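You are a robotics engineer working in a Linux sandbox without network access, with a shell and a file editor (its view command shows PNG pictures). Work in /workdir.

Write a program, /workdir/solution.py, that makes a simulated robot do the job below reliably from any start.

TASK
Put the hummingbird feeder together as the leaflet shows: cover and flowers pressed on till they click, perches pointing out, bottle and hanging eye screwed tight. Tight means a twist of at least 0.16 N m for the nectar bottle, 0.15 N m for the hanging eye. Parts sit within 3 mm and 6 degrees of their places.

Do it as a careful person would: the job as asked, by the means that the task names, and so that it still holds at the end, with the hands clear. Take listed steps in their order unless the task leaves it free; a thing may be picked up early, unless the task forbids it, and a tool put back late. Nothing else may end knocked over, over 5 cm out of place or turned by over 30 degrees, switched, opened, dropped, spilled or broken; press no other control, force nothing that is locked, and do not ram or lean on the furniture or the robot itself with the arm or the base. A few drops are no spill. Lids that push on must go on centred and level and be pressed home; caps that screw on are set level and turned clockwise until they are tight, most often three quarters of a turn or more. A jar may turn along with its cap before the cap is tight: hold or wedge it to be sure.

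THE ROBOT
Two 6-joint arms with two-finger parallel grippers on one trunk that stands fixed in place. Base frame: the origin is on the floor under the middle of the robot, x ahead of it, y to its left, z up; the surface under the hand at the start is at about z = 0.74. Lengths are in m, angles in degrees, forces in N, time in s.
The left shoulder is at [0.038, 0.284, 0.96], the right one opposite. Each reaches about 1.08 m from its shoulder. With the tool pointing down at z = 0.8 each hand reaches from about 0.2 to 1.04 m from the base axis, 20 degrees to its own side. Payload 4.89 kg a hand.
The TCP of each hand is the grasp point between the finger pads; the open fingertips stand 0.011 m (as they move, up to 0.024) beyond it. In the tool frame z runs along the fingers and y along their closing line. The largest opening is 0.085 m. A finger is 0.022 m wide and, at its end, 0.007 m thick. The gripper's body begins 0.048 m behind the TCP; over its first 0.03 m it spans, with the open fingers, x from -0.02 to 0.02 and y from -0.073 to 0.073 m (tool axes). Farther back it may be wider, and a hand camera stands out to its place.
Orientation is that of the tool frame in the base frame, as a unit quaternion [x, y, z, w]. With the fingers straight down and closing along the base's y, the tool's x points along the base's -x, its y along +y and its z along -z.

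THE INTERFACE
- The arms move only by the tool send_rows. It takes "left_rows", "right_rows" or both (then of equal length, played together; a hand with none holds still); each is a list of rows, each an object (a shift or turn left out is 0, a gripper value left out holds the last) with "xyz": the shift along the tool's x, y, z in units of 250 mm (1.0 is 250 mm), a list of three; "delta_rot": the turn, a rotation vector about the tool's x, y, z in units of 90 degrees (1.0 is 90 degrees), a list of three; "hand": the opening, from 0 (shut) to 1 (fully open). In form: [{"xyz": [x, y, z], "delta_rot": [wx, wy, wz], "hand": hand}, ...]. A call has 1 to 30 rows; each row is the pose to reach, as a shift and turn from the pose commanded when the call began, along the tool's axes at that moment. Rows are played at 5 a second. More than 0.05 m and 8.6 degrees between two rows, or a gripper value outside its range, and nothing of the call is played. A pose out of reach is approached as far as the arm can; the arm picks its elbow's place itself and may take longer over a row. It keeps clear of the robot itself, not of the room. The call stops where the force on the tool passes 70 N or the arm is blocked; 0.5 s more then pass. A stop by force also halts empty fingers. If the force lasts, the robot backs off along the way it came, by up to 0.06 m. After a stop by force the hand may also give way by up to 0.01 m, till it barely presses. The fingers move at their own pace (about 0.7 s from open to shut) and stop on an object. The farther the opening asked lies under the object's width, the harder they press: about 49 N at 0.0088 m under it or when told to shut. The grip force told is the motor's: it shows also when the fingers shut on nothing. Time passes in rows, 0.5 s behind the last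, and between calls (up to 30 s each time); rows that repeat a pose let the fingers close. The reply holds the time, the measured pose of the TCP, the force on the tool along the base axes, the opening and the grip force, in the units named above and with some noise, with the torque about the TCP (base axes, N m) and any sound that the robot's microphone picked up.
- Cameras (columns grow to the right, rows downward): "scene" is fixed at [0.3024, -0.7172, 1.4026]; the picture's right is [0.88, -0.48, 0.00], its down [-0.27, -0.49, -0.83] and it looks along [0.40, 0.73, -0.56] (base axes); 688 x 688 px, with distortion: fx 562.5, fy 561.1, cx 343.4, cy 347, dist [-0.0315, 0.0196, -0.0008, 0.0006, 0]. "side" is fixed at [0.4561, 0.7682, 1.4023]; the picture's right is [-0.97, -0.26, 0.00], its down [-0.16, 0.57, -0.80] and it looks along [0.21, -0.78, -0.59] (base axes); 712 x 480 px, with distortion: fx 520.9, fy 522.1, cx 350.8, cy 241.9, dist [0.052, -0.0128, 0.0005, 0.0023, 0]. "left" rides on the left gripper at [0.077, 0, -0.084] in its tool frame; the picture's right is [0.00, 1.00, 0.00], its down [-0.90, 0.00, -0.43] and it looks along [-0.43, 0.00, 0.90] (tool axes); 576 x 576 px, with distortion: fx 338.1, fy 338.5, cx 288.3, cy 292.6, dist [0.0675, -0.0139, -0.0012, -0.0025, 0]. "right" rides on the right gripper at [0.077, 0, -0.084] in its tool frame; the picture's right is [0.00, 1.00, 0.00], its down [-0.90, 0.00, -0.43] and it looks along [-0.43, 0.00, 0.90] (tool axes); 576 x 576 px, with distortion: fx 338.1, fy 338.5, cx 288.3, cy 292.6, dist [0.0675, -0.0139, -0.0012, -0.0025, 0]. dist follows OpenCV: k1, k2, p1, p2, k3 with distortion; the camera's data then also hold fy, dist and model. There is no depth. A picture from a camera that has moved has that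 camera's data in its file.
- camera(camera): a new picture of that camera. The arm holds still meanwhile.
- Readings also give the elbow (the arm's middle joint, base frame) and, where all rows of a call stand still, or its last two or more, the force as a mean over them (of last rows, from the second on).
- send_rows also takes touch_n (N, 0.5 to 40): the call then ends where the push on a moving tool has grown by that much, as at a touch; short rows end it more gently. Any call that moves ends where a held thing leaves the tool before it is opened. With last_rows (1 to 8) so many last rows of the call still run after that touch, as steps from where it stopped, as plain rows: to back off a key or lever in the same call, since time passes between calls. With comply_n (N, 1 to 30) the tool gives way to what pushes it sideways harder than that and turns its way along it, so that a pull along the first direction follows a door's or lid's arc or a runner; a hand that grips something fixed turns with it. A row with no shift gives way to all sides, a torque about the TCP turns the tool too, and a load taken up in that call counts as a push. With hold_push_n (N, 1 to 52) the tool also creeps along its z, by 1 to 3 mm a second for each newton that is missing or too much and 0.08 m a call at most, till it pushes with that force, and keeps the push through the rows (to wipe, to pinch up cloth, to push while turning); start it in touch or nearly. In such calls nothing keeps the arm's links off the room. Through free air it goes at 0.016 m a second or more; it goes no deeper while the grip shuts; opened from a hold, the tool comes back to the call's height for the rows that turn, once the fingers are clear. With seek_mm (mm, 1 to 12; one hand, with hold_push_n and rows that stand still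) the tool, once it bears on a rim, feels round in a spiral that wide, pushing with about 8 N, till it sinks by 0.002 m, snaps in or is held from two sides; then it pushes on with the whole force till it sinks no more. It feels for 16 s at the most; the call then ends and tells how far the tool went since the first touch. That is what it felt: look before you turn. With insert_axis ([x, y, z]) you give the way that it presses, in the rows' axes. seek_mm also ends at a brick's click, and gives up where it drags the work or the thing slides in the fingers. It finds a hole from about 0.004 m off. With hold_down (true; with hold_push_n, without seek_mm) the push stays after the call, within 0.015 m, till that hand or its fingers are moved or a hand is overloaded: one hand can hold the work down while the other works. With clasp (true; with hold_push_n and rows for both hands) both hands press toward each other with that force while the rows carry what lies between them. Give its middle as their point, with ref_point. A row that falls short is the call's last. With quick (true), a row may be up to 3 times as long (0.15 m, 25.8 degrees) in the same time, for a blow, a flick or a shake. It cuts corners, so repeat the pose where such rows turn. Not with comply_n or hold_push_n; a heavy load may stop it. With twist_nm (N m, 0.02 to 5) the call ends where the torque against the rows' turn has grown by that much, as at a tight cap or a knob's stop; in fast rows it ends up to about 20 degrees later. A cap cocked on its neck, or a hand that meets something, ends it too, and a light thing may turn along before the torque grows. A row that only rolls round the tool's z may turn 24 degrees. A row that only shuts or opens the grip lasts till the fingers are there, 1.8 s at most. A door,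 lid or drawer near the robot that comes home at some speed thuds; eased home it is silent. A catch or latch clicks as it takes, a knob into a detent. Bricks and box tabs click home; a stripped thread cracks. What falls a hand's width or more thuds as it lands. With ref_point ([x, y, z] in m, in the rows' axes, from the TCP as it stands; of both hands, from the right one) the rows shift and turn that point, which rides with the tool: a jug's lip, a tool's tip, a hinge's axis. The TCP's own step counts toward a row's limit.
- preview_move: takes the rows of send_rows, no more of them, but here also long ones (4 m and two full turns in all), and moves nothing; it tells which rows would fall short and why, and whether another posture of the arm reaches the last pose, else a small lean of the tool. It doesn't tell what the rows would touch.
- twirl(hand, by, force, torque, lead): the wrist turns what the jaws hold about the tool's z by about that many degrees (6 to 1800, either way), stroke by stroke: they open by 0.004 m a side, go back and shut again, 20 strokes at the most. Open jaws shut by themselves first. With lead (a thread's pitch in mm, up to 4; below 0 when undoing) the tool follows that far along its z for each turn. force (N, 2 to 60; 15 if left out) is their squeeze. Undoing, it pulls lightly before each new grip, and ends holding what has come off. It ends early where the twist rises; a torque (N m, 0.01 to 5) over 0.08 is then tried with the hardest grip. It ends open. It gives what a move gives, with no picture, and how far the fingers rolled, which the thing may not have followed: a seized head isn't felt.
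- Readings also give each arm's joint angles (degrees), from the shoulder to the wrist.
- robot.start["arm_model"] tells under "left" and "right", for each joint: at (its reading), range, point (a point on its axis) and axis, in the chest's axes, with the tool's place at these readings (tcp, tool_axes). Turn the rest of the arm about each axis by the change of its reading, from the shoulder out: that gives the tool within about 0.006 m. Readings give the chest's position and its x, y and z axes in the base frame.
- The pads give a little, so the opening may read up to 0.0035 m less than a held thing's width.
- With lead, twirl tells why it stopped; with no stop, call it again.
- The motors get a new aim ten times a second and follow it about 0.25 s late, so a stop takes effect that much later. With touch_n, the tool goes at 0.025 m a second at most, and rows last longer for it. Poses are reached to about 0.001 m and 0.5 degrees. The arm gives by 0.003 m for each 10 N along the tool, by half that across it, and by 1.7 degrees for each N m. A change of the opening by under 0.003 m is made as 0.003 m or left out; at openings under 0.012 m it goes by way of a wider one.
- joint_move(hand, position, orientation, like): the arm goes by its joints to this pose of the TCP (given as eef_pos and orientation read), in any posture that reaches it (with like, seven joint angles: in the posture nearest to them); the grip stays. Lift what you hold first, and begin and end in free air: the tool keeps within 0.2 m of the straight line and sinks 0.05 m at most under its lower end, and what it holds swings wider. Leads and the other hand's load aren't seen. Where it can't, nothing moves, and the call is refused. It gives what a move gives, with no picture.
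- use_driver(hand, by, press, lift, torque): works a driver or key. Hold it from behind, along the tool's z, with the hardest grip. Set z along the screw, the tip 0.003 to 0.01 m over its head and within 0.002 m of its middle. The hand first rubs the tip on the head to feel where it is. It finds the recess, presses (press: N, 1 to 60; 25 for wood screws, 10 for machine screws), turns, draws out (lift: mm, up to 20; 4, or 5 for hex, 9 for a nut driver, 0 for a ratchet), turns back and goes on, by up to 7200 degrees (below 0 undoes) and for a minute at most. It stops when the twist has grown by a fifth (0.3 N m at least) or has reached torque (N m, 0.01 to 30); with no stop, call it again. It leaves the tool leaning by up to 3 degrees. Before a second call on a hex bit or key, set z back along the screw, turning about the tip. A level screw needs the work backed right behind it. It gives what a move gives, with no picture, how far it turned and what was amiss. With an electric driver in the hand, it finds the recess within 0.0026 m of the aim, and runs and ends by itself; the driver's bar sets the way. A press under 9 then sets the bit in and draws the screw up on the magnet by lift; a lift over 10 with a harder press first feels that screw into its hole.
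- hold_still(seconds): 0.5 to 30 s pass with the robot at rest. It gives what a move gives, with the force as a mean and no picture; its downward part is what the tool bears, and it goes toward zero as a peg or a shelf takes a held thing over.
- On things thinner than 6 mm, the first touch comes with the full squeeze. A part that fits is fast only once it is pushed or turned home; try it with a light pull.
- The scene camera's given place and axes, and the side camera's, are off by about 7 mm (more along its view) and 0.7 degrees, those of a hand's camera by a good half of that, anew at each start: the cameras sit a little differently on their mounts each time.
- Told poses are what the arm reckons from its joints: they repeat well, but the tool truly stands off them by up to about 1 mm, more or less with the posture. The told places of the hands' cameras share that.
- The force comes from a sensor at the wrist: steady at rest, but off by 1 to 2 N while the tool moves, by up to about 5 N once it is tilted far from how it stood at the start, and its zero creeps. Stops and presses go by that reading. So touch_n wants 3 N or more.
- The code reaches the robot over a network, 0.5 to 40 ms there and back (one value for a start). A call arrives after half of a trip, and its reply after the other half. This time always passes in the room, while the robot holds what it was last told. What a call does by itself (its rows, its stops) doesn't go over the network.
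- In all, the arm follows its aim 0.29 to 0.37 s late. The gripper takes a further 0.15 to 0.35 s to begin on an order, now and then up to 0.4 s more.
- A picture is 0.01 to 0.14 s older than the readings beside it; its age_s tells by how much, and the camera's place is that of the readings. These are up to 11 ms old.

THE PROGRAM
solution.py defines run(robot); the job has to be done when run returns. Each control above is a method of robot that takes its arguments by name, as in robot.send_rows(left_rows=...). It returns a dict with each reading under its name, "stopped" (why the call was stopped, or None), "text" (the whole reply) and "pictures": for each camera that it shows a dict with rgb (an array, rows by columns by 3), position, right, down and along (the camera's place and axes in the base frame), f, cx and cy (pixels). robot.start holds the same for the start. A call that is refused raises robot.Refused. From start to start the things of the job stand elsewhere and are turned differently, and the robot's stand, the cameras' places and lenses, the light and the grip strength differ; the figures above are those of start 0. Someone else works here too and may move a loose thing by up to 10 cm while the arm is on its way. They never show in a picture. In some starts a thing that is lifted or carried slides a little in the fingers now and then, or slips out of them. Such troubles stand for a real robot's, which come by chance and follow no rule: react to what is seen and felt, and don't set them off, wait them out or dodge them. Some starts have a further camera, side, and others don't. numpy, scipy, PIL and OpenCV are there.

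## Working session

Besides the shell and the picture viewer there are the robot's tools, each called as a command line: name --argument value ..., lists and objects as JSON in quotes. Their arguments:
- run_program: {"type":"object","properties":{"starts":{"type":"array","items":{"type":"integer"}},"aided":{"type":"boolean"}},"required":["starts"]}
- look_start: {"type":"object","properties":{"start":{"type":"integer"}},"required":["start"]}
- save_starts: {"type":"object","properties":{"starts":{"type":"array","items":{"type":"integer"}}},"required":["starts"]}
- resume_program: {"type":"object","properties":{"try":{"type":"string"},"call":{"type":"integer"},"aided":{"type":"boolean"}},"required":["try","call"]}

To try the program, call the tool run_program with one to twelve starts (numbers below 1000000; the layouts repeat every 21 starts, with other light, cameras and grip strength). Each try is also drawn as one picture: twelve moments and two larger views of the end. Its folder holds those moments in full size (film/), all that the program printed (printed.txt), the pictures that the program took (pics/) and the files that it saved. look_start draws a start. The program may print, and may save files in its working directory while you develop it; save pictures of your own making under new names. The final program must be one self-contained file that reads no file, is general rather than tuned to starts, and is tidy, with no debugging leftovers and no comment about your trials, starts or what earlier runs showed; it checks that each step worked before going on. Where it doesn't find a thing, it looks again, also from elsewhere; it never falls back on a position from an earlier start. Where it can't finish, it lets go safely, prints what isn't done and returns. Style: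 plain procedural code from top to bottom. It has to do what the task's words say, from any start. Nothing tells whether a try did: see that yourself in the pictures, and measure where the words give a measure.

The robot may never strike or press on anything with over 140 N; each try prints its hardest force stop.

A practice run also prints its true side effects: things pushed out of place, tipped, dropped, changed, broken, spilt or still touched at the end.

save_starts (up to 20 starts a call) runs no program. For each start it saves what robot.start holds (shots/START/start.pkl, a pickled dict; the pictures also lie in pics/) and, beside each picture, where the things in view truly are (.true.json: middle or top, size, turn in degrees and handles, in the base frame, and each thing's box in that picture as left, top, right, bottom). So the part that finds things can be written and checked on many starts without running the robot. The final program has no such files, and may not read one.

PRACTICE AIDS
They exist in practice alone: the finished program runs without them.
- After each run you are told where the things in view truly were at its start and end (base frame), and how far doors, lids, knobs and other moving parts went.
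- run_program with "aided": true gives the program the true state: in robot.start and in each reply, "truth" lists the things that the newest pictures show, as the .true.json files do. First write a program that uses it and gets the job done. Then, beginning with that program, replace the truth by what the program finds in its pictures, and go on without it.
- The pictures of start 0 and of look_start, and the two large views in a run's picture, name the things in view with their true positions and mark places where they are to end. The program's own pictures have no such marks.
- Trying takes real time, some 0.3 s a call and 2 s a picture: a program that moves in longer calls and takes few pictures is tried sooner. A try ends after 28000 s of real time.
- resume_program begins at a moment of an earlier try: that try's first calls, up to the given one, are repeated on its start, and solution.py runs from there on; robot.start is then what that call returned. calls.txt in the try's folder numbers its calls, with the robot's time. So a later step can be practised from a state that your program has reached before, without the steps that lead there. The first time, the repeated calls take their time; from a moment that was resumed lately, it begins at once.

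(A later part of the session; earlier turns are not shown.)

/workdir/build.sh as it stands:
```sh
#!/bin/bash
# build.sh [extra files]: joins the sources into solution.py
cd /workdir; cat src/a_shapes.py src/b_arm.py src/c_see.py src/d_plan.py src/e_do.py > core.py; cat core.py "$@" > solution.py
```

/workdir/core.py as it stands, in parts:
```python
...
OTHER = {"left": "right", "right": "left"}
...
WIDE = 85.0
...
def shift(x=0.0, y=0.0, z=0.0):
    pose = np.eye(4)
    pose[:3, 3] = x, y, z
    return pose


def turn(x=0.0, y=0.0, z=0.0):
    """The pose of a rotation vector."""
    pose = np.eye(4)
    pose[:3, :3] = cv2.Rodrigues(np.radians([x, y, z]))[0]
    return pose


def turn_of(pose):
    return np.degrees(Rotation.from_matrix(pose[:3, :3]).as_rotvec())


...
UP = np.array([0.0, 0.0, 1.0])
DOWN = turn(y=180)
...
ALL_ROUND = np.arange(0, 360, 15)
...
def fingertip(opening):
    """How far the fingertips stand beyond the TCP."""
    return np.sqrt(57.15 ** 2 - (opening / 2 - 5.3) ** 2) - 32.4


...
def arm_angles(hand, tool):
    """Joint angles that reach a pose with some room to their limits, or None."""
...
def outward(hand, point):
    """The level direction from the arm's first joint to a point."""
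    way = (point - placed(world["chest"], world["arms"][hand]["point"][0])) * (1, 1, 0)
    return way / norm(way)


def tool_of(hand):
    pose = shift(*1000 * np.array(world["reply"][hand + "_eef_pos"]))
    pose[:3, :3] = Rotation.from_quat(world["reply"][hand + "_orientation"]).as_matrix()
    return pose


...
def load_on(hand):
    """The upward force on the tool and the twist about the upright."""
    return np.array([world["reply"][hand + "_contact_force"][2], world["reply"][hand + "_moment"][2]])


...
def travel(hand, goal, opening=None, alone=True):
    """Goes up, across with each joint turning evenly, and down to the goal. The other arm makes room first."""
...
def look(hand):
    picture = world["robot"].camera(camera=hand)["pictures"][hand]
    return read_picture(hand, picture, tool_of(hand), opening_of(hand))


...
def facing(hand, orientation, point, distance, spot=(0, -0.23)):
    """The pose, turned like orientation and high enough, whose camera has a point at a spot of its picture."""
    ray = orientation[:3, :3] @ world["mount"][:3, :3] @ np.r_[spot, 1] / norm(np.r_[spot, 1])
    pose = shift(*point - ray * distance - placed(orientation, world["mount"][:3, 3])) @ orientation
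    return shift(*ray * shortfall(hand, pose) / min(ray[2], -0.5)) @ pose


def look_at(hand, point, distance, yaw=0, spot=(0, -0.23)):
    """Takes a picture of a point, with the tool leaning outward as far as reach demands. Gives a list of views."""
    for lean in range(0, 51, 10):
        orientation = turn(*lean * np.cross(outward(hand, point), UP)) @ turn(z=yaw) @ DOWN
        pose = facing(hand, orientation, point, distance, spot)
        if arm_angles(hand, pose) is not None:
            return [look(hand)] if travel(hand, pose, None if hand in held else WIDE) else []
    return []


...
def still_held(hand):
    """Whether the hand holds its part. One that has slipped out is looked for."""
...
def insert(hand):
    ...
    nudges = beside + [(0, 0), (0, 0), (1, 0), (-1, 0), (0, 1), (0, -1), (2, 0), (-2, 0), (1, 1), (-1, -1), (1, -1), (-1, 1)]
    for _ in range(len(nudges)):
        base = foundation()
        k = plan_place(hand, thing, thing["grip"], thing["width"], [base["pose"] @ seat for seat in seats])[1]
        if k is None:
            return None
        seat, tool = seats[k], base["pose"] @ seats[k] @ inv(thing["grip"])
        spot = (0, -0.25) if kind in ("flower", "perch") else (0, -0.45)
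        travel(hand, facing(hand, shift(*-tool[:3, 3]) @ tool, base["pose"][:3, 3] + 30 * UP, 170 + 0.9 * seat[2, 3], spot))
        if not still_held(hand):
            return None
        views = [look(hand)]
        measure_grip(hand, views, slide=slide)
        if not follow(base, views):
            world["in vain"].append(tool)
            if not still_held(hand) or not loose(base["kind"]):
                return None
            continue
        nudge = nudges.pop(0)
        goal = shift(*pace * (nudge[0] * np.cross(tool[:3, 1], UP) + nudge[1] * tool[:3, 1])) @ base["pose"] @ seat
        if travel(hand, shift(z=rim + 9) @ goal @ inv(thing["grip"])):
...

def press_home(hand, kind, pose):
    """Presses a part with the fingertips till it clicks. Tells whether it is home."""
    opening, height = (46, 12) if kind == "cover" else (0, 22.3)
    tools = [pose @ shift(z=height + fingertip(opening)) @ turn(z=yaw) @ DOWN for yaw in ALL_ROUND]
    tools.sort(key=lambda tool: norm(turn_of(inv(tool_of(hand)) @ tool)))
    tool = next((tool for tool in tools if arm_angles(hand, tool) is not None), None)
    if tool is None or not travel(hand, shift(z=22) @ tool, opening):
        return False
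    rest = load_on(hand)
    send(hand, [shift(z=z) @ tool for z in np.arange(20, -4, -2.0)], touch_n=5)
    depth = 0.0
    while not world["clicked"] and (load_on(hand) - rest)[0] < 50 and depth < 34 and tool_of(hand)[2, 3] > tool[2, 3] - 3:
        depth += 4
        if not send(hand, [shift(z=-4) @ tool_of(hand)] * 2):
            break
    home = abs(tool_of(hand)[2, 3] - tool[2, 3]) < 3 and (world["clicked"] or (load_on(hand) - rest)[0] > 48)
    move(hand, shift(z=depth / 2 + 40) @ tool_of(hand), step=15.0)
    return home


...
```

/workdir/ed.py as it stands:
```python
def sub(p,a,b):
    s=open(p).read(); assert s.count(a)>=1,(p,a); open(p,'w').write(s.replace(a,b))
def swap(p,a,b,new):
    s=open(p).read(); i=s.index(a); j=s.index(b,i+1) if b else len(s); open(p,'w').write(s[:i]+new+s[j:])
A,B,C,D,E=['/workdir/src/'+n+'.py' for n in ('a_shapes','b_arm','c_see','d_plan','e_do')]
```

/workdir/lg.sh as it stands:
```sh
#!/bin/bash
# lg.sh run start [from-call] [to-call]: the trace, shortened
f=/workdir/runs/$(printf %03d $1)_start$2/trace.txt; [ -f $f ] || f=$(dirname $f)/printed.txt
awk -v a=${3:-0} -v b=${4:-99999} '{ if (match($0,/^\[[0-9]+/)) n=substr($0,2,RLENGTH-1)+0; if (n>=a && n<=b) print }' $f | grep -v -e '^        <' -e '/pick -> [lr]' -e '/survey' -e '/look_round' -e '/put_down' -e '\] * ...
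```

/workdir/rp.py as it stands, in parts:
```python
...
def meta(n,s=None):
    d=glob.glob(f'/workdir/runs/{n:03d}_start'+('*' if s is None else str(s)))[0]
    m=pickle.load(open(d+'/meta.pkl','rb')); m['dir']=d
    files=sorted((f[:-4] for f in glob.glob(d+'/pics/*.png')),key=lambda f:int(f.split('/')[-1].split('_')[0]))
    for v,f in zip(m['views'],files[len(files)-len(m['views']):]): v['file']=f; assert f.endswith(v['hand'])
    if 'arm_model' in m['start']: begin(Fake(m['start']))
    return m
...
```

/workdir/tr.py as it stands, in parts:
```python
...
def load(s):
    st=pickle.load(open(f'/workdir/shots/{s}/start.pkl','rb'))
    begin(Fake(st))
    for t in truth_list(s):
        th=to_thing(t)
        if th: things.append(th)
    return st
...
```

```bash
cd /workdir; rm -rf src_bak4; cp -r src src_bak4; cat > q.py <<'EOF'
from ed import *
swap(C,'def look_at(',None,'''def look_at(hand, point, distance, yaw=0, spot=(0, -0.23), preferred=()):
    """Takes a picture of a point, with the tool turned as preferred or leaning outward as far as reach demands.

    Gives a list of views, which is empty if the hand didn't get there.
    """
    leaning = [turn(*lean * np.cross(outward(hand, point), UP)) @ turn(z=yaw) @ DOWN for lean in range(0, 51, 10)]
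    for orientation in [*preferred, *leaning]:
        pose = facing(hand, orientation, point, distance, spot)
        if arm_angles(hand, pose) is not None:
            return [look(hand)] if travel(hand, pose, None if hand in held else WIDE) else []
    return []


''')
sub(E,'''        travel(hand, facing(hand, shift(*-tool[:3, 3]) @ tool, base["pose"][:3, 3] + 30 * UP, 170 + 0.9 * seat[2, 3], spot))
        if not still_held(hand):
            return None
        views = [look(hand)]
''','''        views = look_at(hand, base["pose"][:3, 3] + 30 * UP, 170 + 0.9 * seat[2, 3], 0, spot, [shift(*-tool[:3, 3]) @ tool])
        if not still_held(hand) or not views:
            return None
''')
swap(E,'def press_home(','    rest = load_on(hand)','''def press_home(nearest, kind, pose):
    """Presses a part till it clicks, with the fingertips of the nearest hand that reaches. Tells whether it is home."""
    opening, height = (46, 12) if kind == "cover" else (0, 22.3)
    tools = [pose @ shift(z=height + fingertip(opening)) @ turn(z=yaw) @ DOWN for yaw in ALL_ROUND]
    tools.sort(key=lambda tool: norm(turn_of(inv(tool_of(nearest)) @ tool)))
    hand, tool = next(((hand, tool) for hand, tool in product((nearest, OTHER[nearest]), tools)
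                       if all(arm_angles(hand, shift(z=z) @ tool) is not None for z in (0, 40))), (None, None))
    if hand is None or not travel(hand, shift(z=22) @ tool, opening):
        return False
''')
EOF
python q.py; ./build.sh dbg.py; tail -c 600 src/c_see.py | cat -A | tail -4; head -3 src/d_plan.py; python -c "import ast;ast.parse(open('/workdir/solution.py').read())"; awk 'length>125' core.py | wc -l
```

```text
            return [look(hand)] if travel(hand, pose, None if hand in held else WIDE) else []$
    return []$
$
$
def survey(yaw=0):
    """Pictures of the whole work top, by each hand for its own side."""
    return [view for hand in HANDS for x, y in ((620, 340), (900, 340), (900, 110), (620, 110))
8
```

run_program --starts '[39,41,42,43,44,45,47,48,50,51,52,54]' --aided true

```text
start 39: the program ran to its end; ended at 1100 s after 515 calls; force stops 0; side effects: none; picture: runs/040_start39/film.png
truly, at the start (base frame, m): nectar basin middle [0.801, 0.063, 0.754], turned -83.0 degrees; perch middle [0.916, 0.428, 0.754], turned 34.0 degrees; perch middle [0.644, 0.139, 0.754], turned 11.0 degrees; perch middle [0.683, 0.328, 0.754], turned 178.0 degrees; perch middle [0.84, 0.382, 0.754], turned -73.0 degrees; ant moat middle [0.662, 0.008, 0.748], turned 118.0 degrees; feeder cover middle [0.913, 0.25, 0.754], turned -82.0 degrees; feeding flower middle [0.933, -0.283, 0.751], turned -143.0 degrees; feeding flower middle [0.989, -0.249, 0.751], turned -70.0 degrees; feeding flower middle [0.861, -0.118, 0.751], turned 21.0 degrees; feeding flower middle [0.867, -0.05, 0.751], turned -102.0 degrees; nectar bottle middle [0.973, -0.024, 0.768], turned -7.0 degrees; hanging eye middle [0.645, -0.152, 0.747], turned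 141.0 degrees; flower holder middle [0.755, -0.165, 0.747], turned -90.0 degrees
truly, at the end (base frame, m): nectar basin middle [0.787, 0.119, 0.754], turned -86.0 degrees; perch middle [0.872, 0.145, 0.772], turned 17.0 degrees; perch middle [0.813, 0.034, 0.772], turned -73.0 degrees; perch middle [0.702, 0.092, 0.772], turned -163.0 degrees; perch middle [0.76, 0.204, 0.772], turned 107.0 degrees; ant moat middle [0.787, 0.118, 0.892], turned 119.0 degrees; feeder cover middle [0.787, 0.119, 0.773], turned -73.0 degrees; feeding flower middle [0.744, 0.105, 0.775], turned -124.0 degrees; feeding flower middle [0.83, 0.132, 0.775], turned -51.0 degrees; feeding flower middle [0.773, 0.162, 0.775], turned 153.0 degrees; feeding flower middle [0.8, 0.076, 0.775], turned -97.0 degrees; nectar bottle middle [0.787, 0.119, 0.834], turned 56.0 degrees; hanging eye middle [0.787, 0.119, 0.91], turned 143.0 degrees
The feeder is put together.

start 41: the program ran to its end; ended at 951 s after 445 calls; force stops 0; side effects: none; picture: runs/040_start41/film.png
truly, at the start (base frame, m): nectar basin middle [0.86, -0.096, 0.754], turned -88.0 degrees; perch middle [0.696, -0.092, 0.754], turned -42.0 degrees; perch middle [0.887, 0.339, 0.754], turned 151.0 degrees; perch middle [0.768, 0.279, 0.754], turned 48.0 degrees; perch middle [0.768, 0.39, 0.754], turned 170.0 degrees; ant moat middle [0.996, -0.062, 0.748], turned -74.0 degrees; feeder cover middle [0.9, 0.115, 0.754], turned -92.0 degrees; feeding flower middle [0.79, -0.279, 0.751], turned 78.0 degrees; feeding flower middle [0.773, -0.457, 0.751], turned 162.0 degrees; feeding flower middle [1.035, -0.131, 0.751], turned -55.0 degrees; feeding flower middle [0.762, -0.053, 0.751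], turned -46.0 degrees; nectar bottle middle [0.631, -0.269, 0.768], turned 11.0 degrees; hanging eye middle [0.962, -0.365, 0.747], turned 54.0 degrees; flower holder middle [0.705, -0.255, 0.747], turned -86.0 degrees
truly, at the end (base frame, m): nectar basin middle [0.619, 0.058, 0.754], turned -72.0 degrees; perch middle [0.707, 0.043, 0.772], turned -9.0 degrees; perch middle [0.633, 0.145, 0.772], turned 81.0 degrees; perch middle [0.604, -0.03, 0.772], turned -99.0 degrees; perch middle [0.531, 0.072, 0.772], turned 171.0 degrees; ant moat middle [0.619, 0.058, 0.892], turned 146.0 degrees; feeder cover middle [0.619, 0.058, 0.773], turned -99.0 degrees; feeding flower middle [0.663, 0.05, 0.775], turned 109.0 degrees; feeding flower middle [0.574, 0.065, 0.775], turned 136.0 degrees; feeding flower middle [0.626, 0.102, 0.775], turned 174.0 degrees; feeding flower middle [0.612, 0.013, 0.775], turned -52.0 degrees; nectar bottle middle [0.619, 0.058, 0.834], turned 74.0 degrees; hanging eye middle [0.619, 0.058, 0.91], turned -51.0 degrees
The feeder is put together.

start 42: the program ran to its end; ended at 881 s after 458 calls; force stops 0; side effects: none; picture: runs/040_start42/film.png
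truly, at the start (base frame, m): nectar basin middle [0.715, -0.027, 0.754], turned 3.0 degrees; perch middle [0.617, -0.163, 0.754], turned -125.0 degrees; perch middle [0.692, 0.08, 0.754], turned -19.0 degrees; perch middle [0.587, 0.345, 0.754], turned 158.0 degrees; perch middle [0.886, 0.312, 0.754], turned 180.0 degrees; ant moat middle [0.903, 0.077, 0.748], turned 119.0 degrees; feeder cover middle [0.737, 0.212, 0.754], turned -87.0 degrees; feeding flower middle [0.861, -0.089, 0.751], turned 107.0 degrees; feeding flower middle [0.869, -0.311, 0.751], turned 94.0 degrees; feeding flower middle [0.843, -0.37, 0.751], turned 21.0 degrees; feeding flower middle [0.649, -0.23, 0.751], turned 84.0 degrees; nectar bottle middle [0.897, -0.245, 0.768], turned -68.0 degrees; hanging eye middle [0.843, -0.156, 0.747], turned 140.0 degrees; flower holder middle [0.755, -0.265, 0.747], turned -90.0 degrees
truly, at the end (base frame, m): nectar basin middle [0.566, -0.014, 0.754], turned 2.0 degrees; perch middle [0.653, -0.033, 0.772], turned -13.0 degrees; perch middle [0.546, -0.1, 0.772], turned -103.0 degrees; perch middle [0.586, 0.073, 0.772], turned 77.0 degrees; perch middle [0.479, 0.006, 0.772], turned 167.0 degrees; ant moat middle [0.566, -0.014, 0.892], turned 109.0 degrees; feeder cover middle [0.566, -0.014, 0.773], turned -103.0 degrees; feeding flower middle [0.522, -0.003, 0.775], turned -16.0 degrees; feeding flower middle [0.576, 0.03, 0.775], turned 104.0 degrees; feeding flower middle [0.556, -0.057, 0.775], turned 46.0 degrees; feeding flower middle [0.61, -0.024, 0.775], turned 89.0 degrees; nectar bottle middle [0.566, -0.014, 0.834], turned -127.0 degrees; hanging eye middle [0.566, -0.014, 0.91], turned 125.0 degrees
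The feeder is put together.

start 43: the program ran to its end; ended at 934 s after 462 calls; force stops 0; side effects: none; picture: runs/040_start43/film.png
truly, at the start (base frame, m): nectar basin middle [0.874, -0.023, 0.754], turned -148.0 degrees; perch middle [0.752, 0.176, 0.754], turned -101.0 degrees; perch middle [0.719, 0.085, 0.754], turned 73.0 degrees; perch middle [0.696, 0.309, 0.754], turned 69.0 degrees; perch middle [0.723, 0.394, 0.754], turned -18.0 degrees; ant moat middle [0.929, -0.337, 0.748], turned 45.0 degrees; feeder cover middle [0.909, 0.184, 0.754], turned 25.0 degrees; feeding flower middle [0.813, -0.21, 0.751], turned 52.0 degrees; feeding flower middle [0.588, -0.19, 0.751], turned 48.0 degrees; feeding flower middle [0.992, -0.071, 0.751], turned 20.0 degrees; feeding flower middle [0.819, -0.277, 0.751], turned -98.0 degrees; nectar bottle middle [0.71, -0.035, 0.768], turned -119.0 degrees; hanging eye middle [0.847, -0.152, 0.747], turned 68.0 degrees; flower holder middle [0.755, -0.215, 0.747], turned -90.0 degrees; bottle holder middle [0.94, -0.16, 0.753], turned -90.0 degrees
truly, at the end (base frame, m): nectar basin middle [0.566, 0.149, 0.754], turned -130.0 degrees; perch middle [0.491, 0.101, 0.772], turned -148.0 degrees; perch middle [0.518, 0.224, 0.772], turned 122.0 degrees; perch middle [0.641, 0.197, 0.772], turned 32.0 degrees; perch middle [0.614, 0.074, 0.772], turned -58.0 degrees; ant moat middle [0.566, 0.149, 0.892], turned 79.0 degrees; feeder cover middle [0.566, 0.149, 0.773], turned 32.0 degrees; feeding flower middle [0.528, 0.125, 0.775], turned 75.0 degrees; feeding flower middle [0.604, 0.173, 0.775], turned 74.0 degrees; feeding flower middle [0.542, 0.187, 0.775], turned -97.0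 degrees; feeding flower middle [0.59, 0.111, 0.775], turned -70.0 degrees; nectar bottle middle [0.566, 0.149, 0.834], turned 70.0 degrees; hanging eye middle [0.566, 0.149, 0.91], turned -38.0 degrees
The feeder is put together.

start 44: the program ran to its end; ended at 962 s after 480 calls; force stops 0; side effects: none; picture: runs/040_start44/film.png
truly, at the start (base frame, m): nectar basin middle [0.878, -0.037, 0.754], turned -88.0 degrees; perch middle [0.591, 0.003, 0.754], turned -26.0 degrees; perch middle [0.808, 0.291, 0.754], turned -175.0 degrees; perch middle [0.553, 0.25, 0.754], turned -68.0 degrees; perch middle [0.614, 0.131, 0.754], turned -71.0 degrees; ant moat middle [0.877, -0.417, 0.748], turned -170.0 degrees; feeder cover middle [0.831, 0.155, 0.754], turned -79.0 degrees; feeding flower middle [0.829, -0.253, 0.751], turned -64.0 degrees; feeding flower middle [0.782, 0.031, 0.751], turned -56.0 degrees; feeding flower middle [0.696, 0.039, 0.751], turned -143.0 degrees; feeding flower middle [0.774, -0.444, 0.751], turned 145.0 degrees; nectar bottle middle [0.999, -0.17, 0.768], turned -5.0 degrees; hanging eye middle [0.839, -0.172, 0.747], turned 81.0 degrees; flower holder middle [0.755, -0.265, 0.747], turned -90.0 degrees; bottle holder middle [0.937, -0.211, 0.753], turned -85.0 degrees
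truly, at the end (base frame, m): nectar basin middle [0.563, -0.175, 0.754], turned -115.0 degrees; perch middle [0.604, -0.254, 0.772], turned -63.0 degrees; perch middle [0.522, -0.096, 0.772], turned 117.0 degrees; perch middle [0.642, -0.133, 0.771], turned 27.0 degrees; perch middle [0.484, -0.216, 0.772], turned -153.0 degrees; ant moat middle [0.563, -0.174, 0.892], turned -141.0 degrees; feeder cover middle [0.563, -0.175, 0.773], turned -153.0 degrees; feeding flower middle [0.523, -0.195, 0.775], turned -45.0 degrees; feeding flower middle [0.603, -0.154, 0.775], turned -75.0 degrees; feeding flower middle [0.542, -0.135, 0.775], turned -162.0 degrees; feeding flower middle [0.584, -0.215, 0.775], turned 172.0 degrees; nectar bottle middle [0.563, -0.175, 0.834], turned -95.0 degrees; hanging eye middle [0.563, -0.175, 0.91], turned 123.0 degrees
The feeder is put together.

start 45: the program ran to its end; ended at 851 s after 424 calls; force stops 0; side effects: none; picture: runs/040_start45/film.png
truly, at the start (base frame, m): nectar basin middle [0.919, -0.015, 0.754], turned -82.0 degrees; perch middle [0.777, 0.427, 0.754], turned -35.0 degrees; perch middle [0.718, -0.017, 0.754], turned -41.0 degrees; perch middle [0.647, 0.255, 0.754], turned -164.0 degrees; perch middle [0.868, 0.419, 0.754], turned -5.0 degrees; ant moat middle [0.884, -0.325, 0.748], turned 166.0 degrees; feeder cover middle [0.806, 0.231, 0.754], turned -74.0 degrees; feeding flower middle [0.74, 0.104, 0.751], turned 35.0 degrees; feeding flower middle [0.67, -0.268, 0.751], turned -147.0 degrees; feeding flower middle [0.668, 0.083, 0.751], turned 80.0 degrees; feeding flower middle [0.808, -0.019, 0.751], turned 169.0 degrees; nectar bottle middle [0.604, -0.281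, 0.768], turned 10.0 degrees; hanging eye middle [0.838, -0.157, 0.747], turned 137.0 degrees; flower holder middle [0.755, -0.215, 0.747], turned -90.0 degrees
truly, at the end (base frame, m): nectar basin middle [0.565, -0.071, 0.754], turned -133.0 degrees; perch middle [0.6, 0.01, 0.771], turned 66.0 degrees; perch middle [0.529, -0.153, 0.771], turned -114.0 degrees; perch middle [0.483, -0.036, 0.771], turned 156.0 degrees; perch middle [0.646, -0.107, 0.771], turned -24.0 degrees; ant moat middle [0.565, -0.071, 0.892], turned -158.0 degrees; feeder cover middle [0.565, -0.071, 0.773], turned -114.0 degrees; feeding flower middle [0.524, -0.053, 0.775], turned 19.0 degrees; feeding flower middle [0.583, -0.03, 0.775], turned -122.0 degrees; feeding flower middle [0.547, -0.112, 0.775], turned 80.0 degrees; feeding flower middle [0.606, -0.089, 0.775], turned -180.0 degrees; nectar bottle middle [0.565, -0.071, 0.834], turned -110.0 degrees; hanging eye middle [0.565, -0.071, 0.91], turned 134.0 degrees
The feeder is put together.

start 47: the program ran to its end; ended at 123 s after 70 calls; force stops 0; side effects: none; picture: runs/040_start47/film.png
truly, at the start (base frame, m): nectar basin middle [0.959, -0.031, 0.754], turned 5.0 degrees; perch middle [0.771, 0.006, 0.754], turned 175.0 degrees; perch middle [0.767, 0.331, 0.754], turned -6.0 degrees; perch middle [0.649, 0.13, 0.754], turned -133.0 degrees; perch middle [0.864, 0.367, 0.754], turned -63.0 degrees; ant moat middle [0.847, -0.246, 0.748], turned 105.0 degrees; feeder cover middle [0.882, 0.179, 0.754], turned 107.0 degrees; feeding flower middle [0.861, -0.031, 0.751], turned 111.0 degrees; feeding flower middle [0.955, -0.246, 0.751], turned 16.0 degrees; feeding flower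 middle [0.802, -0.082, 0.751], turned -142.0 degrees; feeding flower middle [0.628, -0.148, 0.751], turned 16.0 degrees; nectar bottle middle [0.788, -0.444, 0.768], turned 97.0 degrees; hanging eye middle [0.92, -0.311, 0.747], turned 178.0 degrees; flower holder middle [0.73, -0.233, 0.747], turned -77.0 degrees
truly, at the end (base frame, m): nectar basin middle [0.959, -0.031, 0.754], turned 5.0 degrees; perch middle [0.771, 0.006, 0.754], turned 175.0 degrees; perch middle [0.767, 0.331, 0.754], turned -6.0 degrees; perch middle [0.649, 0.13, 0.754], turned -133.0 degrees; perch middle [0.864, 0.367, 0.754], turned -63.0 degrees; ant moat middle [0.847, -0.246, 0.748], turned 105.0 degrees; feeder cover middle [0.882, 0.179, 0.754], turned 107.0 degrees; feeding flower middle [0.861, -0.031, 0.751], turned 111.0 degrees; feeding flower middle [0.955, -0.246, 0.751], turned 16.0 degrees; feeding flower middle [0.802, -0.082, 0.751], turned -142.0 degrees; feeding flower middle [0.628, -0.148, 0.751], turned 16.0 degrees; nectar bottle middle [0.788, -0.444, 0.768], turned 97.0 degrees; hanging eye middle [0.92, -0.311, 0.747], turned 178.0 degrees
Stopped: the left camera's pictures don't agree.
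Not mounted: cover, flower, flower, flower, flower, perch, perch, perch, perch, bottle, moat, eye.

start 48: the program ran to its end; ended at 876 s after 440 calls; force stops 0; side effects: none; picture: runs/040_start48/film.png
truly, at the start (base frame, m): nectar basin middle [0.849, -0.067, 0.754], turned 102.0 degrees; perch middle [0.635, -0.056, 0.754], turned -14.0 degrees; perch middle [0.991, -0.009, 0.754], turned -98.0 degrees; perch middle [0.944, 0.12, 0.754], turned -29.0 degrees; perch middle [0.728, 0.218, 0.754], turned 22.0 degrees; ant moat middle [0.632, -0.306, 0.748], turned 174.0 degrees; feeder cover middle [0.874, 0.364, 0.754], turned 69.0 degrees; feeding flower middle [0.958, -0.399, 0.751], turned 176.0 degrees; feeding flower middle [0.956, -0.114, 0.751], turned 99.0 degrees; feeding flower middle [0.633, -0.141, 0.751], turned -13.0 degrees; feeding flower middle [0.698, -0.033, 0.751], turned 110.0 degrees; nectar bottle middle [0.842, 0.069, 0.768], turned -81.0 degrees; hanging eye middle [0.86, -0.441, 0.747], turned -65.0 degrees; flower holder middle [0.755, -0.265, 0.747], turned -90.0 degrees; bottle holder middle [0.94, -0.21, 0.753], turned -90.0 degrees
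truly, at the end (base frame, m): nectar basin middle [0.596, 0.108, 0.754], turned 120.0 degrees; perch middle [0.678, 0.075, 0.772], turned -22.0 degrees; perch middle [0.514, 0.142, 0.772], turned 158.0 degrees; perch middle [0.562, 0.026, 0.772], turned -112.0 degrees; perch middle [0.63, 0.191, 0.772], turned 68.0 degrees; ant moat middle [0.596, 0.109, 0.892], turned -82.0 degrees; feeder cover middle [0.596, 0.108, 0.773], turned 68.0 degrees; feeding flower middle [0.613, 0.15, 0.775], turned -149.0 degrees; feeding flower middle [0.638, 0.091, 0.775], turned 125.0 degrees; feeding flower middle [0.579, 0.067, 0.775], turned -5.0 degrees; feeding flower middle [0.554, 0.125, 0.775], turned 110.0 degrees; nectar bottle middle [0.596, 0.108, 0.834], turned 123.0 degrees; hanging eye middle [0.596, 0.108, 0.91], turned 124.0 degrees
The feeder is put together.

start 50: the program ran to its end; ended at 873 s after 425 calls; force stops 0; side effects: none; picture: runs/040_start50/film.png
truly, at the start (base frame, m): nectar basin middle [0.95, -0.055, 0.754], turned -112.0 degrees; perch middle [0.779, -0.017, 0.754], turned -156.0 degrees; perch middle [0.701, 0.002, 0.754], turned -172.0 degrees; perch middle [0.847, 0.064, 0.754], turned 10.0 degrees; perch middle [0.715, 0.122, 0.754], turned 9.0 degrees; ant moat middle [0.893, -0.283, 0.748], turned -89.0 degrees; feeder cover middle [0.872, 0.23, 0.754], turned -157.0 degrees; feeding flower middle [0.689, -0.358, 0.751], turned 68.0 degrees; feeding flower middle [0.88, -0.214, 0.751], turned -130.0 degrees; feeding flower middle [0.839, -0.419, 0.751], turned -38.0 degrees; feeding flower middle [0.976, -0.359, 0.751], turned -138.0 degrees; nectar bottle middle [0.956, -0.197, 0.778], turned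 -42.0 degrees; hanging eye middle [0.716, -0.093, 0.747], turned -91.0 degrees; flower holder middle [0.805, -0.265, 0.747], turned -90.0 degrees; bottle holder middle [0.99, -0.21, 0.753], turned -90.0 degrees
truly, at the end (base frame, m): nectar basin middle [0.562, 0.201, 0.754], turned -4.0 degrees; perch middle [0.476, 0.179, 0.772], turned -165.0 degrees; perch middle [0.585, 0.115, 0.772], turned -75.0 degrees; perch middle [0.54, 0.287, 0.772], turned 105.0 degrees; perch middle [0.648, 0.224, 0.772], turned 15.0 degrees; ant moat middle [0.562, 0.201, 0.892], turned -38.0 degrees; feeder cover middle [0.562, 0.201, 0.773], turned -165.0 degrees; feeding flower middle [0.519, 0.19, 0.775], turned 117.0 degrees; feeding flower middle [0.606, 0.213, 0.775], turned -56.0 degrees; feeding flower middle [0.551, 0.245, 0.775], turned 18.0 degrees; feeding flower middle [0.574, 0.158, 0.775], turned -126.0 degrees; nectar bottle middle [0.562, 0.201, 0.834], turned -78.0 degrees; hanging eye middle [0.562, 0.201, 0.91], turned 155.0 degrees
The feeder is put together.

start 51: the program ran to its end; ended at 877 s after 425 calls; force stops 0; side effects: none; picture: runs/040_start51/film.png
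truly, at the start (base frame, m): nectar basin middle [0.906, -0.055, 0.754], turned 151.0 degrees; perch middle [0.691, -0.022, 0.754], turned -18.0 degrees; perch middle [0.614, 0.142, 0.754], turned 78.0 degrees; perch middle [0.604, 0.243, 0.754], turned -35.0 degrees; perch middle [0.955, 0.324, 0.754], turned -77.0 degrees; ant moat middle [0.848, -0.212, 0.748], turned 77.0 degrees; feeder cover middle [0.861, 0.14, 0.754], turned -87.0 degrees; feeding flower middle [0.86, -0.281, 0.751], turned -162.0 degrees; feeding flower middle [0.622, -0.057, 0.751], turned -153.0 degrees; feeding flower middle [0.763, -0.015, 0.751], turned 145.0 degrees; feeding flower middle [0.897, -0.427, 0.751], turned 140.0 degrees; nectar bottle middle [0.7, -0.202, 0.768], turned -36.0 degrees; hanging eye middle [0.717, -0.46, 0.747], turned 17.0 degrees; flower holder middle [0.778, -0.268, 0.747], turned -90.0 degrees; bottle holder middle [0.94, -0.21, 0.753], turned -90.0 degrees
truly, at the end (base frame, m): nectar basin middle [0.567, 0.034, 0.754], turned -155.0 degrees; perch middle [0.556, -0.054, 0.772], turned -97.0 degrees; perch middle [0.578, 0.123, 0.772], turned 83.0 degrees; perch middle [0.655, 0.024, 0.772], turned -7.0 degrees; perch middle [0.479, 0.045, 0.772], turned 173.0 degrees; ant moat middle [0.567, 0.035, 0.892], turned 94.0 degrees; feeder cover middle [0.567, 0.034, 0.773], turned -97.0 degrees; feeding flower middle [0.522, 0.04, 0.775], turned -130.0 degrees; feeding flower middle [0.572, 0.079, 0.775], turned -148.0 degrees; feeding flower middle [0.612, 0.029, 0.775], turned 155.0 degrees; feeding flower middle [0.562, -0.01, 0.775], turned -177.0 degrees; nectar bottle middle [0.567, 0.034, 0.834], turned 150.0 degrees; hanging eye middle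 [0.567, 0.034, 0.91], turned 137.0 degrees
The feeder is put together.

start 52: the program ran to its end; ended at 907 s after 435 calls; force stops 0; side effects: none; picture: runs/040_start52/film.png
truly, at the start (base frame, m): nectar basin middle [0.764, 0.047, 0.754], turned 39.0 degrees; perch middle [0.612, 0.122, 0.754], turned 166.0 degrees; perch middle [0.641, 0.243, 0.754], turned -161.0 degrees; perch middle [0.614, 0.346, 0.754], turned -133.0 degrees; perch middle [0.73, 0.49, 0.754], turned 28.0 degrees; ant moat middle [0.918, -0.236, 0.748], turned 40.0 degrees; feeder cover middle [0.885, 0.284, 0.754], turned -38.0 degrees; feeding flower middle [0.67, -0.223, 0.751], turned 101.0 degrees; feeding flower middle [0.691, -0.103, 0.751], turned -70.0 degrees; feeding flower middle [0.84, -0.086, 0.751], turned 46.0 degrees; feeding flower middle [0.884, -0.001, 0.751], turned 151.0 degrees; nectar bottle middle [0.784, -0.337, 0.768], turned -133.0 degrees; hanging eye middle [0.96, 0.123, 0.747], turned 131.0 degrees; flower holder middle [0.755, -0.165, 0.747], turned -90.0 degrees
truly, at the end (base frame, m): nectar basin middle [0.563, -0.032, 0.754], turned 43.0 degrees; perch middle [0.523, 0.047, 0.772], turned 117.0 degrees; perch middle [0.483, -0.072, 0.772], turned -153.0 degrees; perch middle [0.643, 0.007, 0.772], turned 27.0 degrees; perch middle [0.603, -0.112, 0.772], turned -63.0 degrees; ant moat middle [0.563, -0.032, 0.892], turned 63.0 degrees; feeder cover middle [0.563, -0.032, 0.773], turned -63.0 degrees; feeding flower middle [0.543, 0.008, 0.775], turned 114.0 degrees; feeding flower middle [0.603, -0.012, 0.775], turned -62.0 degrees; feeding flower middle [0.583, -0.073, 0.775], turned 73.0 degrees; feeding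 flower middle [0.523, -0.053, 0.775], turned 126.0 degrees; nectar bottle middle [0.563, -0.032, 0.834], turned -116.0 degrees; hanging eye middle [0.563, -0.032, 0.91], turned 134.0 degrees
The feeder is put together.

start 54: the program ran to its end; ended at 936 s after 481 calls; force stops 0; side effects: none; picture: runs/040_start54/film.png
truly, at the start (base frame, m): nectar basin middle [0.791, -0.021, 0.754], turned 97.0 degrees; perch middle [0.565, 0.049, 0.754], turned -45.0 degrees; perch middle [0.748, 0.271, 0.754], turned -31.0 degrees; perch middle [0.762, 0.391, 0.754], turned -69.0 degrees; perch middle [0.63, 0.322, 0.754], turned 21.0 degrees; ant moat middle [0.96, 0.0, 0.748], turned -169.0 degrees; feeder cover middle [0.91, 0.202, 0.754], turned -61.0 degrees; feeding flower middle [0.674, -0.349, 0.751], turned -157.0 degrees; feeding flower middle [0.69, -0.152, 0.751], turned 80.0 degrees; feeding flower middle [0.79, -0.339, 0.751], turned 155.0 degrees; feeding flower middle [0.595, -0.232, 0.751], turned -137.0 degrees; nectar bottle middle [0.939, -0.236, 0.768], turned -18.0 degrees; hanging eye middle [0.844, -0.148, 0.747], turned -135.0 degrees; flower holder middle [0.755, -0.215, 0.747], turned -90.0 degrees
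truly, at the end (base frame, m): nectar basin middle [0.759, 0.026, 0.754], turned 89.0 degrees; perch middle [0.788, -0.058, 0.772], turned -71.0 degrees; perch middle [0.843, 0.054, 0.773], turned 14.0 degrees; perch middle [0.73, 0.11, 0.772], turned 109.0 degrees; perch middle [0.675, -0.003, 0.772], turned -161.0 degrees; ant moat middle [0.759, 0.026, 0.892], turned 139.0 degrees; feeder cover middle [0.759, 0.026, 0.773], turned -71.0 degrees; feeding flower middle [0.717, 0.011, 0.775], turned -149.0 degrees; feeding flower middle [0.745, 0.069, 0.775], turned 53.0 degrees; feeding flower middle [0.802, 0.041, 0.775], turned 164.0 degrees; feeding flower middle [0.774, -0.016, 0.775], turned -139.0 degrees; nectar bottle middle [0.759, 0.026, 0.834], turned -145.0 degrees; hanging eye middle [0.759, 0.026, 0.91], turned 120.0 degrees
The feeder is put together.
```

```bash
cd /workdir; ./lg.sh 40 47; cat > q.py <<'EOF'
import pickle,numpy as np
m=pickle.load(open('runs/040_start54/meta.pkl','rb'))
last=None
for v in m['views']:
    for p in v['truth'] or []:
        if p['name']=='perch' and abs(p['centre'][0]-.843)<.015 and abs(p['centre'][1]-.054)<.02:
            c=[x for x in v['truth'] if x['name']=='feeder cover']
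            print(v['n'],v['stack'][-4:],p['centre'],p['yaw'],p['tilt'],p['foot_top_z'],c[0]['yaw'] if c else None)
EOF
python q.py; ./lg.sh 40 54 190 300
```

```text
[0|0s] survey
[18|25s] add <cover [877.8 181.9 765.6]> -> True 0.89 err[-4.2 2.9 11.6]
[18|25s] add <basin [961.1 -33.1 754.]> -> True 0.89 err[2.1 -2.1 0.]
[18|25s] forget <basin [961.1 -33.1 754.]> -> None 
[18|25s] forget <cover [877.8 181.9 765.6]> -> None 
[18|25s] add <moat [847.6 -252.4 748.2]> -> True 0.89 err[0.6 -6.4 0.2]
[30|44s] /calibrate -> None [4. 0.9 -1.9] [0.15, 0.53, 0.08]
[43|69s] forget <cover [869. 156.4 765.6]> -> None 
[43|69s] add <perch [759.2 345.8 754.]> -> True 0.84 err[-7.8 14.8 0.]
[56|93s] forget <cover [869. 156.4 765.6]> -> None 
[69|116s] forget <cover [869. 156.4 765.6]> -> None 
[70|123s] end cpu 9
239 ['mount', 'mount', 'inspect', 'look_at'] [0.832, 0.072, 0.772] 28.0 6 [0.755, 0.788] -62.0
241 ['mount', 'mount', 'pick', 'close_in'] [0.832, 0.072, 0.772] 28.0 6 [0.755, 0.788] -62.0
247 ['mount', 'mount', 'insert', 'look_at'] [0.832, 0.072, 0.772] 28.0 6 [0.755, 0.788] -62.0
253 ['mount', 'mount', 'inspect', 'look_at'] [0.832, 0.072, 0.772] 28.0 6 [0.755, 0.788] -62.0
255 ['mount', 'mount', 'pick', 'close_in'] [0.832, 0.072, 0.772] 28.0 6 [0.755, 0.788] -62.0
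262 ['mount', 'mount', 'insert', 'look_at'] [0.832, 0.072, 0.772] 28.0 6 [0.755, 0.788] -62.0
268 ['mount', 'mount', 'inspect', 'look_at'] [0.832, 0.071, 0.772] 29.0 6 [0.755, 0.788] -61.0
271 ['mount', 'mount', 'pick', 'close_in'] [0.832, 0.071, 0.772] 29.0 6 [0.755, 0.788] -61.0
273 ['follow', 'look_again', 'look_round', 'look_at'] [0.832, 0.071, 0.772] 29.0 6 [0.755, 0.788] -61.0
275 ['follow', 'look_again', 'look_round', 'look_at'] [0.832, 0.071, 0.772] 29.0 6 [0.755, 0.788] -61.0
277 ['follow', 'look_again', 'look_round', 'look_at'] [0.832, 0.071, 0.772] 29.0 6 [0.755, 0.788] -61.0
279 ['mount', 'mount', 'pick', 'close_in'] [0.832, 0.071, 0.772] 29.0 6 [0.755, 0.788] -61.0
288 ['mount', 'mount', 'pick', 'hand_over'] [0.832, 0.071, 0.772] 29.0 6 [0.755, 0.788] -61.0
289 ['mount', 'mount', 'pick', 'hand_over'] [0.832, 0.071, 0.772] 29.0 6 [0.755, 0.788] -61.0
295 ['mount', 'mount', 'pick', 'hand_over'] [0.832, 0.071, 0.772] 29.0 6 [0.755, 0.788] -61.0
298 ['mount', 'mount', 'insert', 'look_at'] [0.832, 0.071, 0.772] 29.0 6 [0.755, 0.788] -61.0
338 ['mount', 'mount', 'inspect', 'look_at'] [0.833, 0.072, 0.772] 31.0 6 [0.755, 0.788] -59.0
340 ['mount', 'mount', 'inspect', 'look_at'] [0.833, 0.072, 0.772] 31.0 6 [0.755, 0.788] -59.0
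344 ['mount', 'mount', 'pick', 'close_in'] [0.833, 0.072, 0.772] 31.0 6 [0.755, 0.788] -59.0
350 ['mount', 'mount', 'insert', 'look_at'] [0.833, 0.072, 0.772] 31.0 6 [0.755, 0.788] -59.0
356 ['mount', 'mount', 'inspect', 'look_at'] [0.833, 0.072, 0.772] 31.0 6 [0.755, 0.788] -59.0
358 ['mount', 'mount', 'inspect', 'look_at'] [0.833, 0.072, 0.772] 31.0 6 [0.755, 0.788] -59.0
360 ['mount', 'mount', 'pick', 'close_in'] [0.833, 0.072, 0.772] 31.0 6 [0.755, 0.788] -59.0
368 ['mount', 'mount', 'pick', 'hand_over'] [0.833, 0.072, 0.772] 31.0 6 [0.755, 0.788] -59.0
369 ['mount', 'mount', 'pick', 'hand_over'] [0.833, 0.072, 0.772] 31.0 6 [0.755, 0.788] -59.0
375 ['mount', 'mount', 'pick', 'hand_over'] [0.833, 0.072, 0.772] 31.0 6 [0.755, 0.788] -59.0
378 ['mount', 'mount', 'insert', 'look_at'] [0.833, 0.072, 0.772] 31.0 6 [0.755, 0.788] -59.0
383 ['mount', 'mount', 'insert', 'look_at'] [0.833, 0.072, 0.772] 31.0 6 [0.755, 0.788] -59.0
477 ['mount', 'mount', 'inspect', 'look_at'] [0.843, 0.054, 0.773] 14.0 1 [0.758, 0.787] -71.0
479 ['mount', 'mount', 'inspect', 'look_at'] [0.843, 0.054, 0.773] 14.0 1 [0.758, 0.787] -71.0
[190|346s] take right <flower [559.2 -123.1 882.9] z[0.02, -0.87, 0.49]> 12.80 -> True opening 12.7
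[193|349s] measure_grip flower moved [-0.4 0.4 0.8] [-0.1 -0.3 -0.6] [0.95, 0.64] err[-0.4 1.8 0.8] tilt61
[193|349s] /hand_over -> right 
[196|356s] measure_grip flower moved [0. -0.4 -1.5] [-0. -0. 0.2] [0.94, 0.66] err[0. 0.4 1.4] tilt1
[196|356s] follow <base [755.3 30.9 763.5]> -> True like[0.91, 0.87] err[1.3 -0.1 0.]
[198|360s] lower right [733.8 70.4 764.] 1.20 4.00 -> 8.09 load[1.3, 0.02]
[201|364s] measure_grip flower moved [-0. -0.2 0.3] [-0. -0.1 0.1] [0.92, 0.66] err[-0.8 0.8 1.2] tilt1
[201|364s] follow <base [755.1 30.9 763.5]> -> True like[0.92, 0.87] err[1.1 -0.1 0.]
[203|369s] lower right [733.6 70.4 764.] 1.20 4.00 -> 2.34 load[1.6, 0.01]
[203|369s] /insert -> [0. 45. 24.] 
[207|373s] !! stopped in row 12 (right hand): the force on the tool changed by as much as was asked; the commanded pose now lies on the row's line, as far along as the to
[208|378s] /press_home -> True 
[210|380s] follow <base [755.9 31.4 763.5]> -> True like[0.93, 0.83] err[1.9 0.4 0.]
[210|380s] === MOUNT perch cpu 16 
[210|380s] plan_pick 4 4 (left <perch [568.8 49.5 754.]> pinch(w12 low0 l0) 28) 0.2s
[213|390s] follow <perch [565.1 48.1 754.]> -> True like[0.9, 0.99] err[0.1 -0.9 0.]
[216|396s] take left <perch [565.1 48.1 754.]> 12 -> True opening 12.0
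[219|400s] measure_grip perch moved [-0. 0.2 -0.5] [-0. -0.4 0.1] [0.89, 0.69] err[-0.5 -0.5 0.3]
[219|400s] follow <base [754.2 29.7 763.5]> -> True like[0.93, 0.83] err[0.2 -1.3 0.]
[221|406s] lower left [787.5 -31.9 759.] 1.20 4.00 -> 0.60 load[1.2, -0.01]
[221|406s] /insert -> [-0. -70. 19.] 
[225|412s] follow <base [754.2 30. 763.5]> -> True like[0.97, 0.82] err[0.2 -1. 0.]
[225|412s] === MOUNT perch cpu 17 
[225|412s] plan_pick 3 3 (left <perch [747.8 270.3 754.]> pinch(w12 low0 l0) 28) 0.2s
[227|415s] follow <perch [747.4 269.9 754.]> -> True like[0.81, 1.0] err[-0.6 -1.1 -0.]
[227|415s] forget <perch [630.7 321.4 754.]> -> None 
[230|421s] take left <perch [747.4 269.9 754.]> 12 -> True opening 12.0
[233|426s] measure_grip perch moved [-0.1 -0.6 0.5] [0. -0.6 0.2] [0.9, 0.71] err[0.1 -1. 0.1]
[233|426s] follow <base [754.3 30.1 763.5]> -> True like[0.93, 0.82] err[0.3 -0.9 0.]
[235|432s] lower left [816. 63.3 759.] 1.20 4.00 -> -0.68 load[2.9, 0.0]
[235|432s] /insert -> [70. 0. 19.] 
[239|436s] follow <base [754.1 29.5 763.5]> -> True like[0.97, 0.81] err[0.1 -1.5 0.]
[239|436s] === MOUNT perch cpu 18 
[239|436s] plan_pick 2 2 (left <perch [629.8 321. 754.]> pinch(w12 low0 l0) 28) 0.2s
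[241|439s] follow <perch [630. 321.2 754.]> -> True like[0.82, 1.0] err[-0. -0.8 0.]
[244|445s] take left <perch [630. 321.2 754.]> 12 -> True opening 12.0
[247|453s] measure_grip perch moved [0.1 0.7 -1.9] [-0. 0.4 -0.9] [0.38, 0.59] err[0.7 -0.5 1.7] tilt1
[247|453s] follow <base [753.5 29.5 763.5]> -> True like[0.97, 0.79] err[-0.5 -1.5 0.]
[249|458s] lower left [691.8 -3.6 759.] 1.20 4.00 -> 2.19 load[0.6, -0.01]
[249|458s] /insert -> [-70. 0. 19.] 
[253|466s] follow <base [753.6 29.4 763.5]> -> True like[0.97, 0.79] err[0.6 -0.6 0.]
[253|466s] === MOUNT perch cpu 18 
[253|466s] plan_pick 1 1 (left <perch [762.7 390.6 754.]> pinch(w12 low0 l0) 28) 0.1s
[255|470s] follow <perch [762.1 390.3 754.]> -> True like[0.81, 0.99] err[0.1 -0.7 0.]
[258|475s] take left <perch [762.1 390.3 754.]> 12 -> True opening 12.0
[262|487s] measure_grip perch moved [-0. 0.6 1.7] [-0. -0. -0.] [0.67, 0.47] err[-0.4 -0.2 -1.]
[262|487s] follow <base [753.4 29.5 763.5]> -> True like[0.96, 0.77] err[0.4 -0.5 0.]
[264|493s] lower left [720. 91. 759.] 1.20 4.00 -> -1.57 load[3.5, 0.01]
[264|493s] /insert -> [0. 70. 19.] 
[268|500s] follow <base [754.3 27.6 763.5]> -> True like[0.96, 0.77] err[0.3 -1.4 0.]
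[268|500s] === MOUNT bottle cpu 19 
[268|500s] plan_pick 2 24 (right <bottle [954. -239.6 768.] z[0.98, -0.19, -0.0]> pinch(w56 low1 l90) 72) 0.5s
[271|511s] forget <bottle [954. -239.6 768.] z[0.98, -0.19, -0.0]> -> None 
[271|511s] look_round [954. -239.6 750.]
[277|522s] forget <eye [843.1 -148.4 747.2] z[-0.69, 0.71, -0.14]> -> None 
[277|522s] add <bottle [939.6 -236.3 768.] z[0.95, -0.3, 0.0]> -> True 0.83 err[0.6 -0.3 0.] tilt90
[277|522s] follow <bottle [954. -239.6 768.] z[0.98, -0.19, -0.0]> -> False like[0.55, 0.99] err[15. -3.6 -0.] tilt90
[277|522s] /pick -> None 
[277|522s] === MOUNT bottle cpu 21 
[277|522s] plan_pick 2 24 (right <bottle [939.6 -236.3 768.] z[0.95, -0.3, 0.0]> pinch(w56 low1 l90) 72) 0.8s
[279|526s] follow <bottle [938.3 -235. 768.] z[0.95, -0.31, 0.0]> -> True like[0.81, 0.97] err[-0.7 1. 0.] tilt90
[279|526s] forget <bottle [760.7 -149. 768.] z[0.47, -0.88, 0.0]> -> None 
[282|533s] take right <bottle [938.3 -235. 768.] z[0.95, -0.31, 0.0]> 56 -> True opening 55.1
[283|534s] hand_over right
[289|548s] measure_grip bottle moved [0.3 -1.2 -5.1] [0. -4.2 0.4] [0.67, 1.62] err[-0.6 -3.2 3.] tilt45
[292|555s] take left <bottle [558.4 -127.2 888.] z[0.0, 0.76, 0.65]> 56 -> True opening 57.2
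[295|559s] measure_grip bottle moved [0.3 2.4 -0.1] [-4. 0.2 0.1] [0.6, 0.74] err[-1.6 -0.9 -0.9] tilt45
[295|559s] /hand_over -> left 
[298|565s] measure_grip bottle moved [-0.1 -0.6 -1.] [-0.1 -0.2 -0.] [0.78, 0.65] err[-1.7 -0.5 0.8]
[298|565s] follow <base [754.1 27.5 763.5]> -> True like[0.96, 0.75] err[0.1 -1.5 0.]
[300|571s] lower left [754.1 27.5 771.] 1.20 4.00 -> 6.67 load[0.7, -0.01]
[300|571s] /insert -> [0. 0. 31.] 
[300|571s] screw_tight left
```

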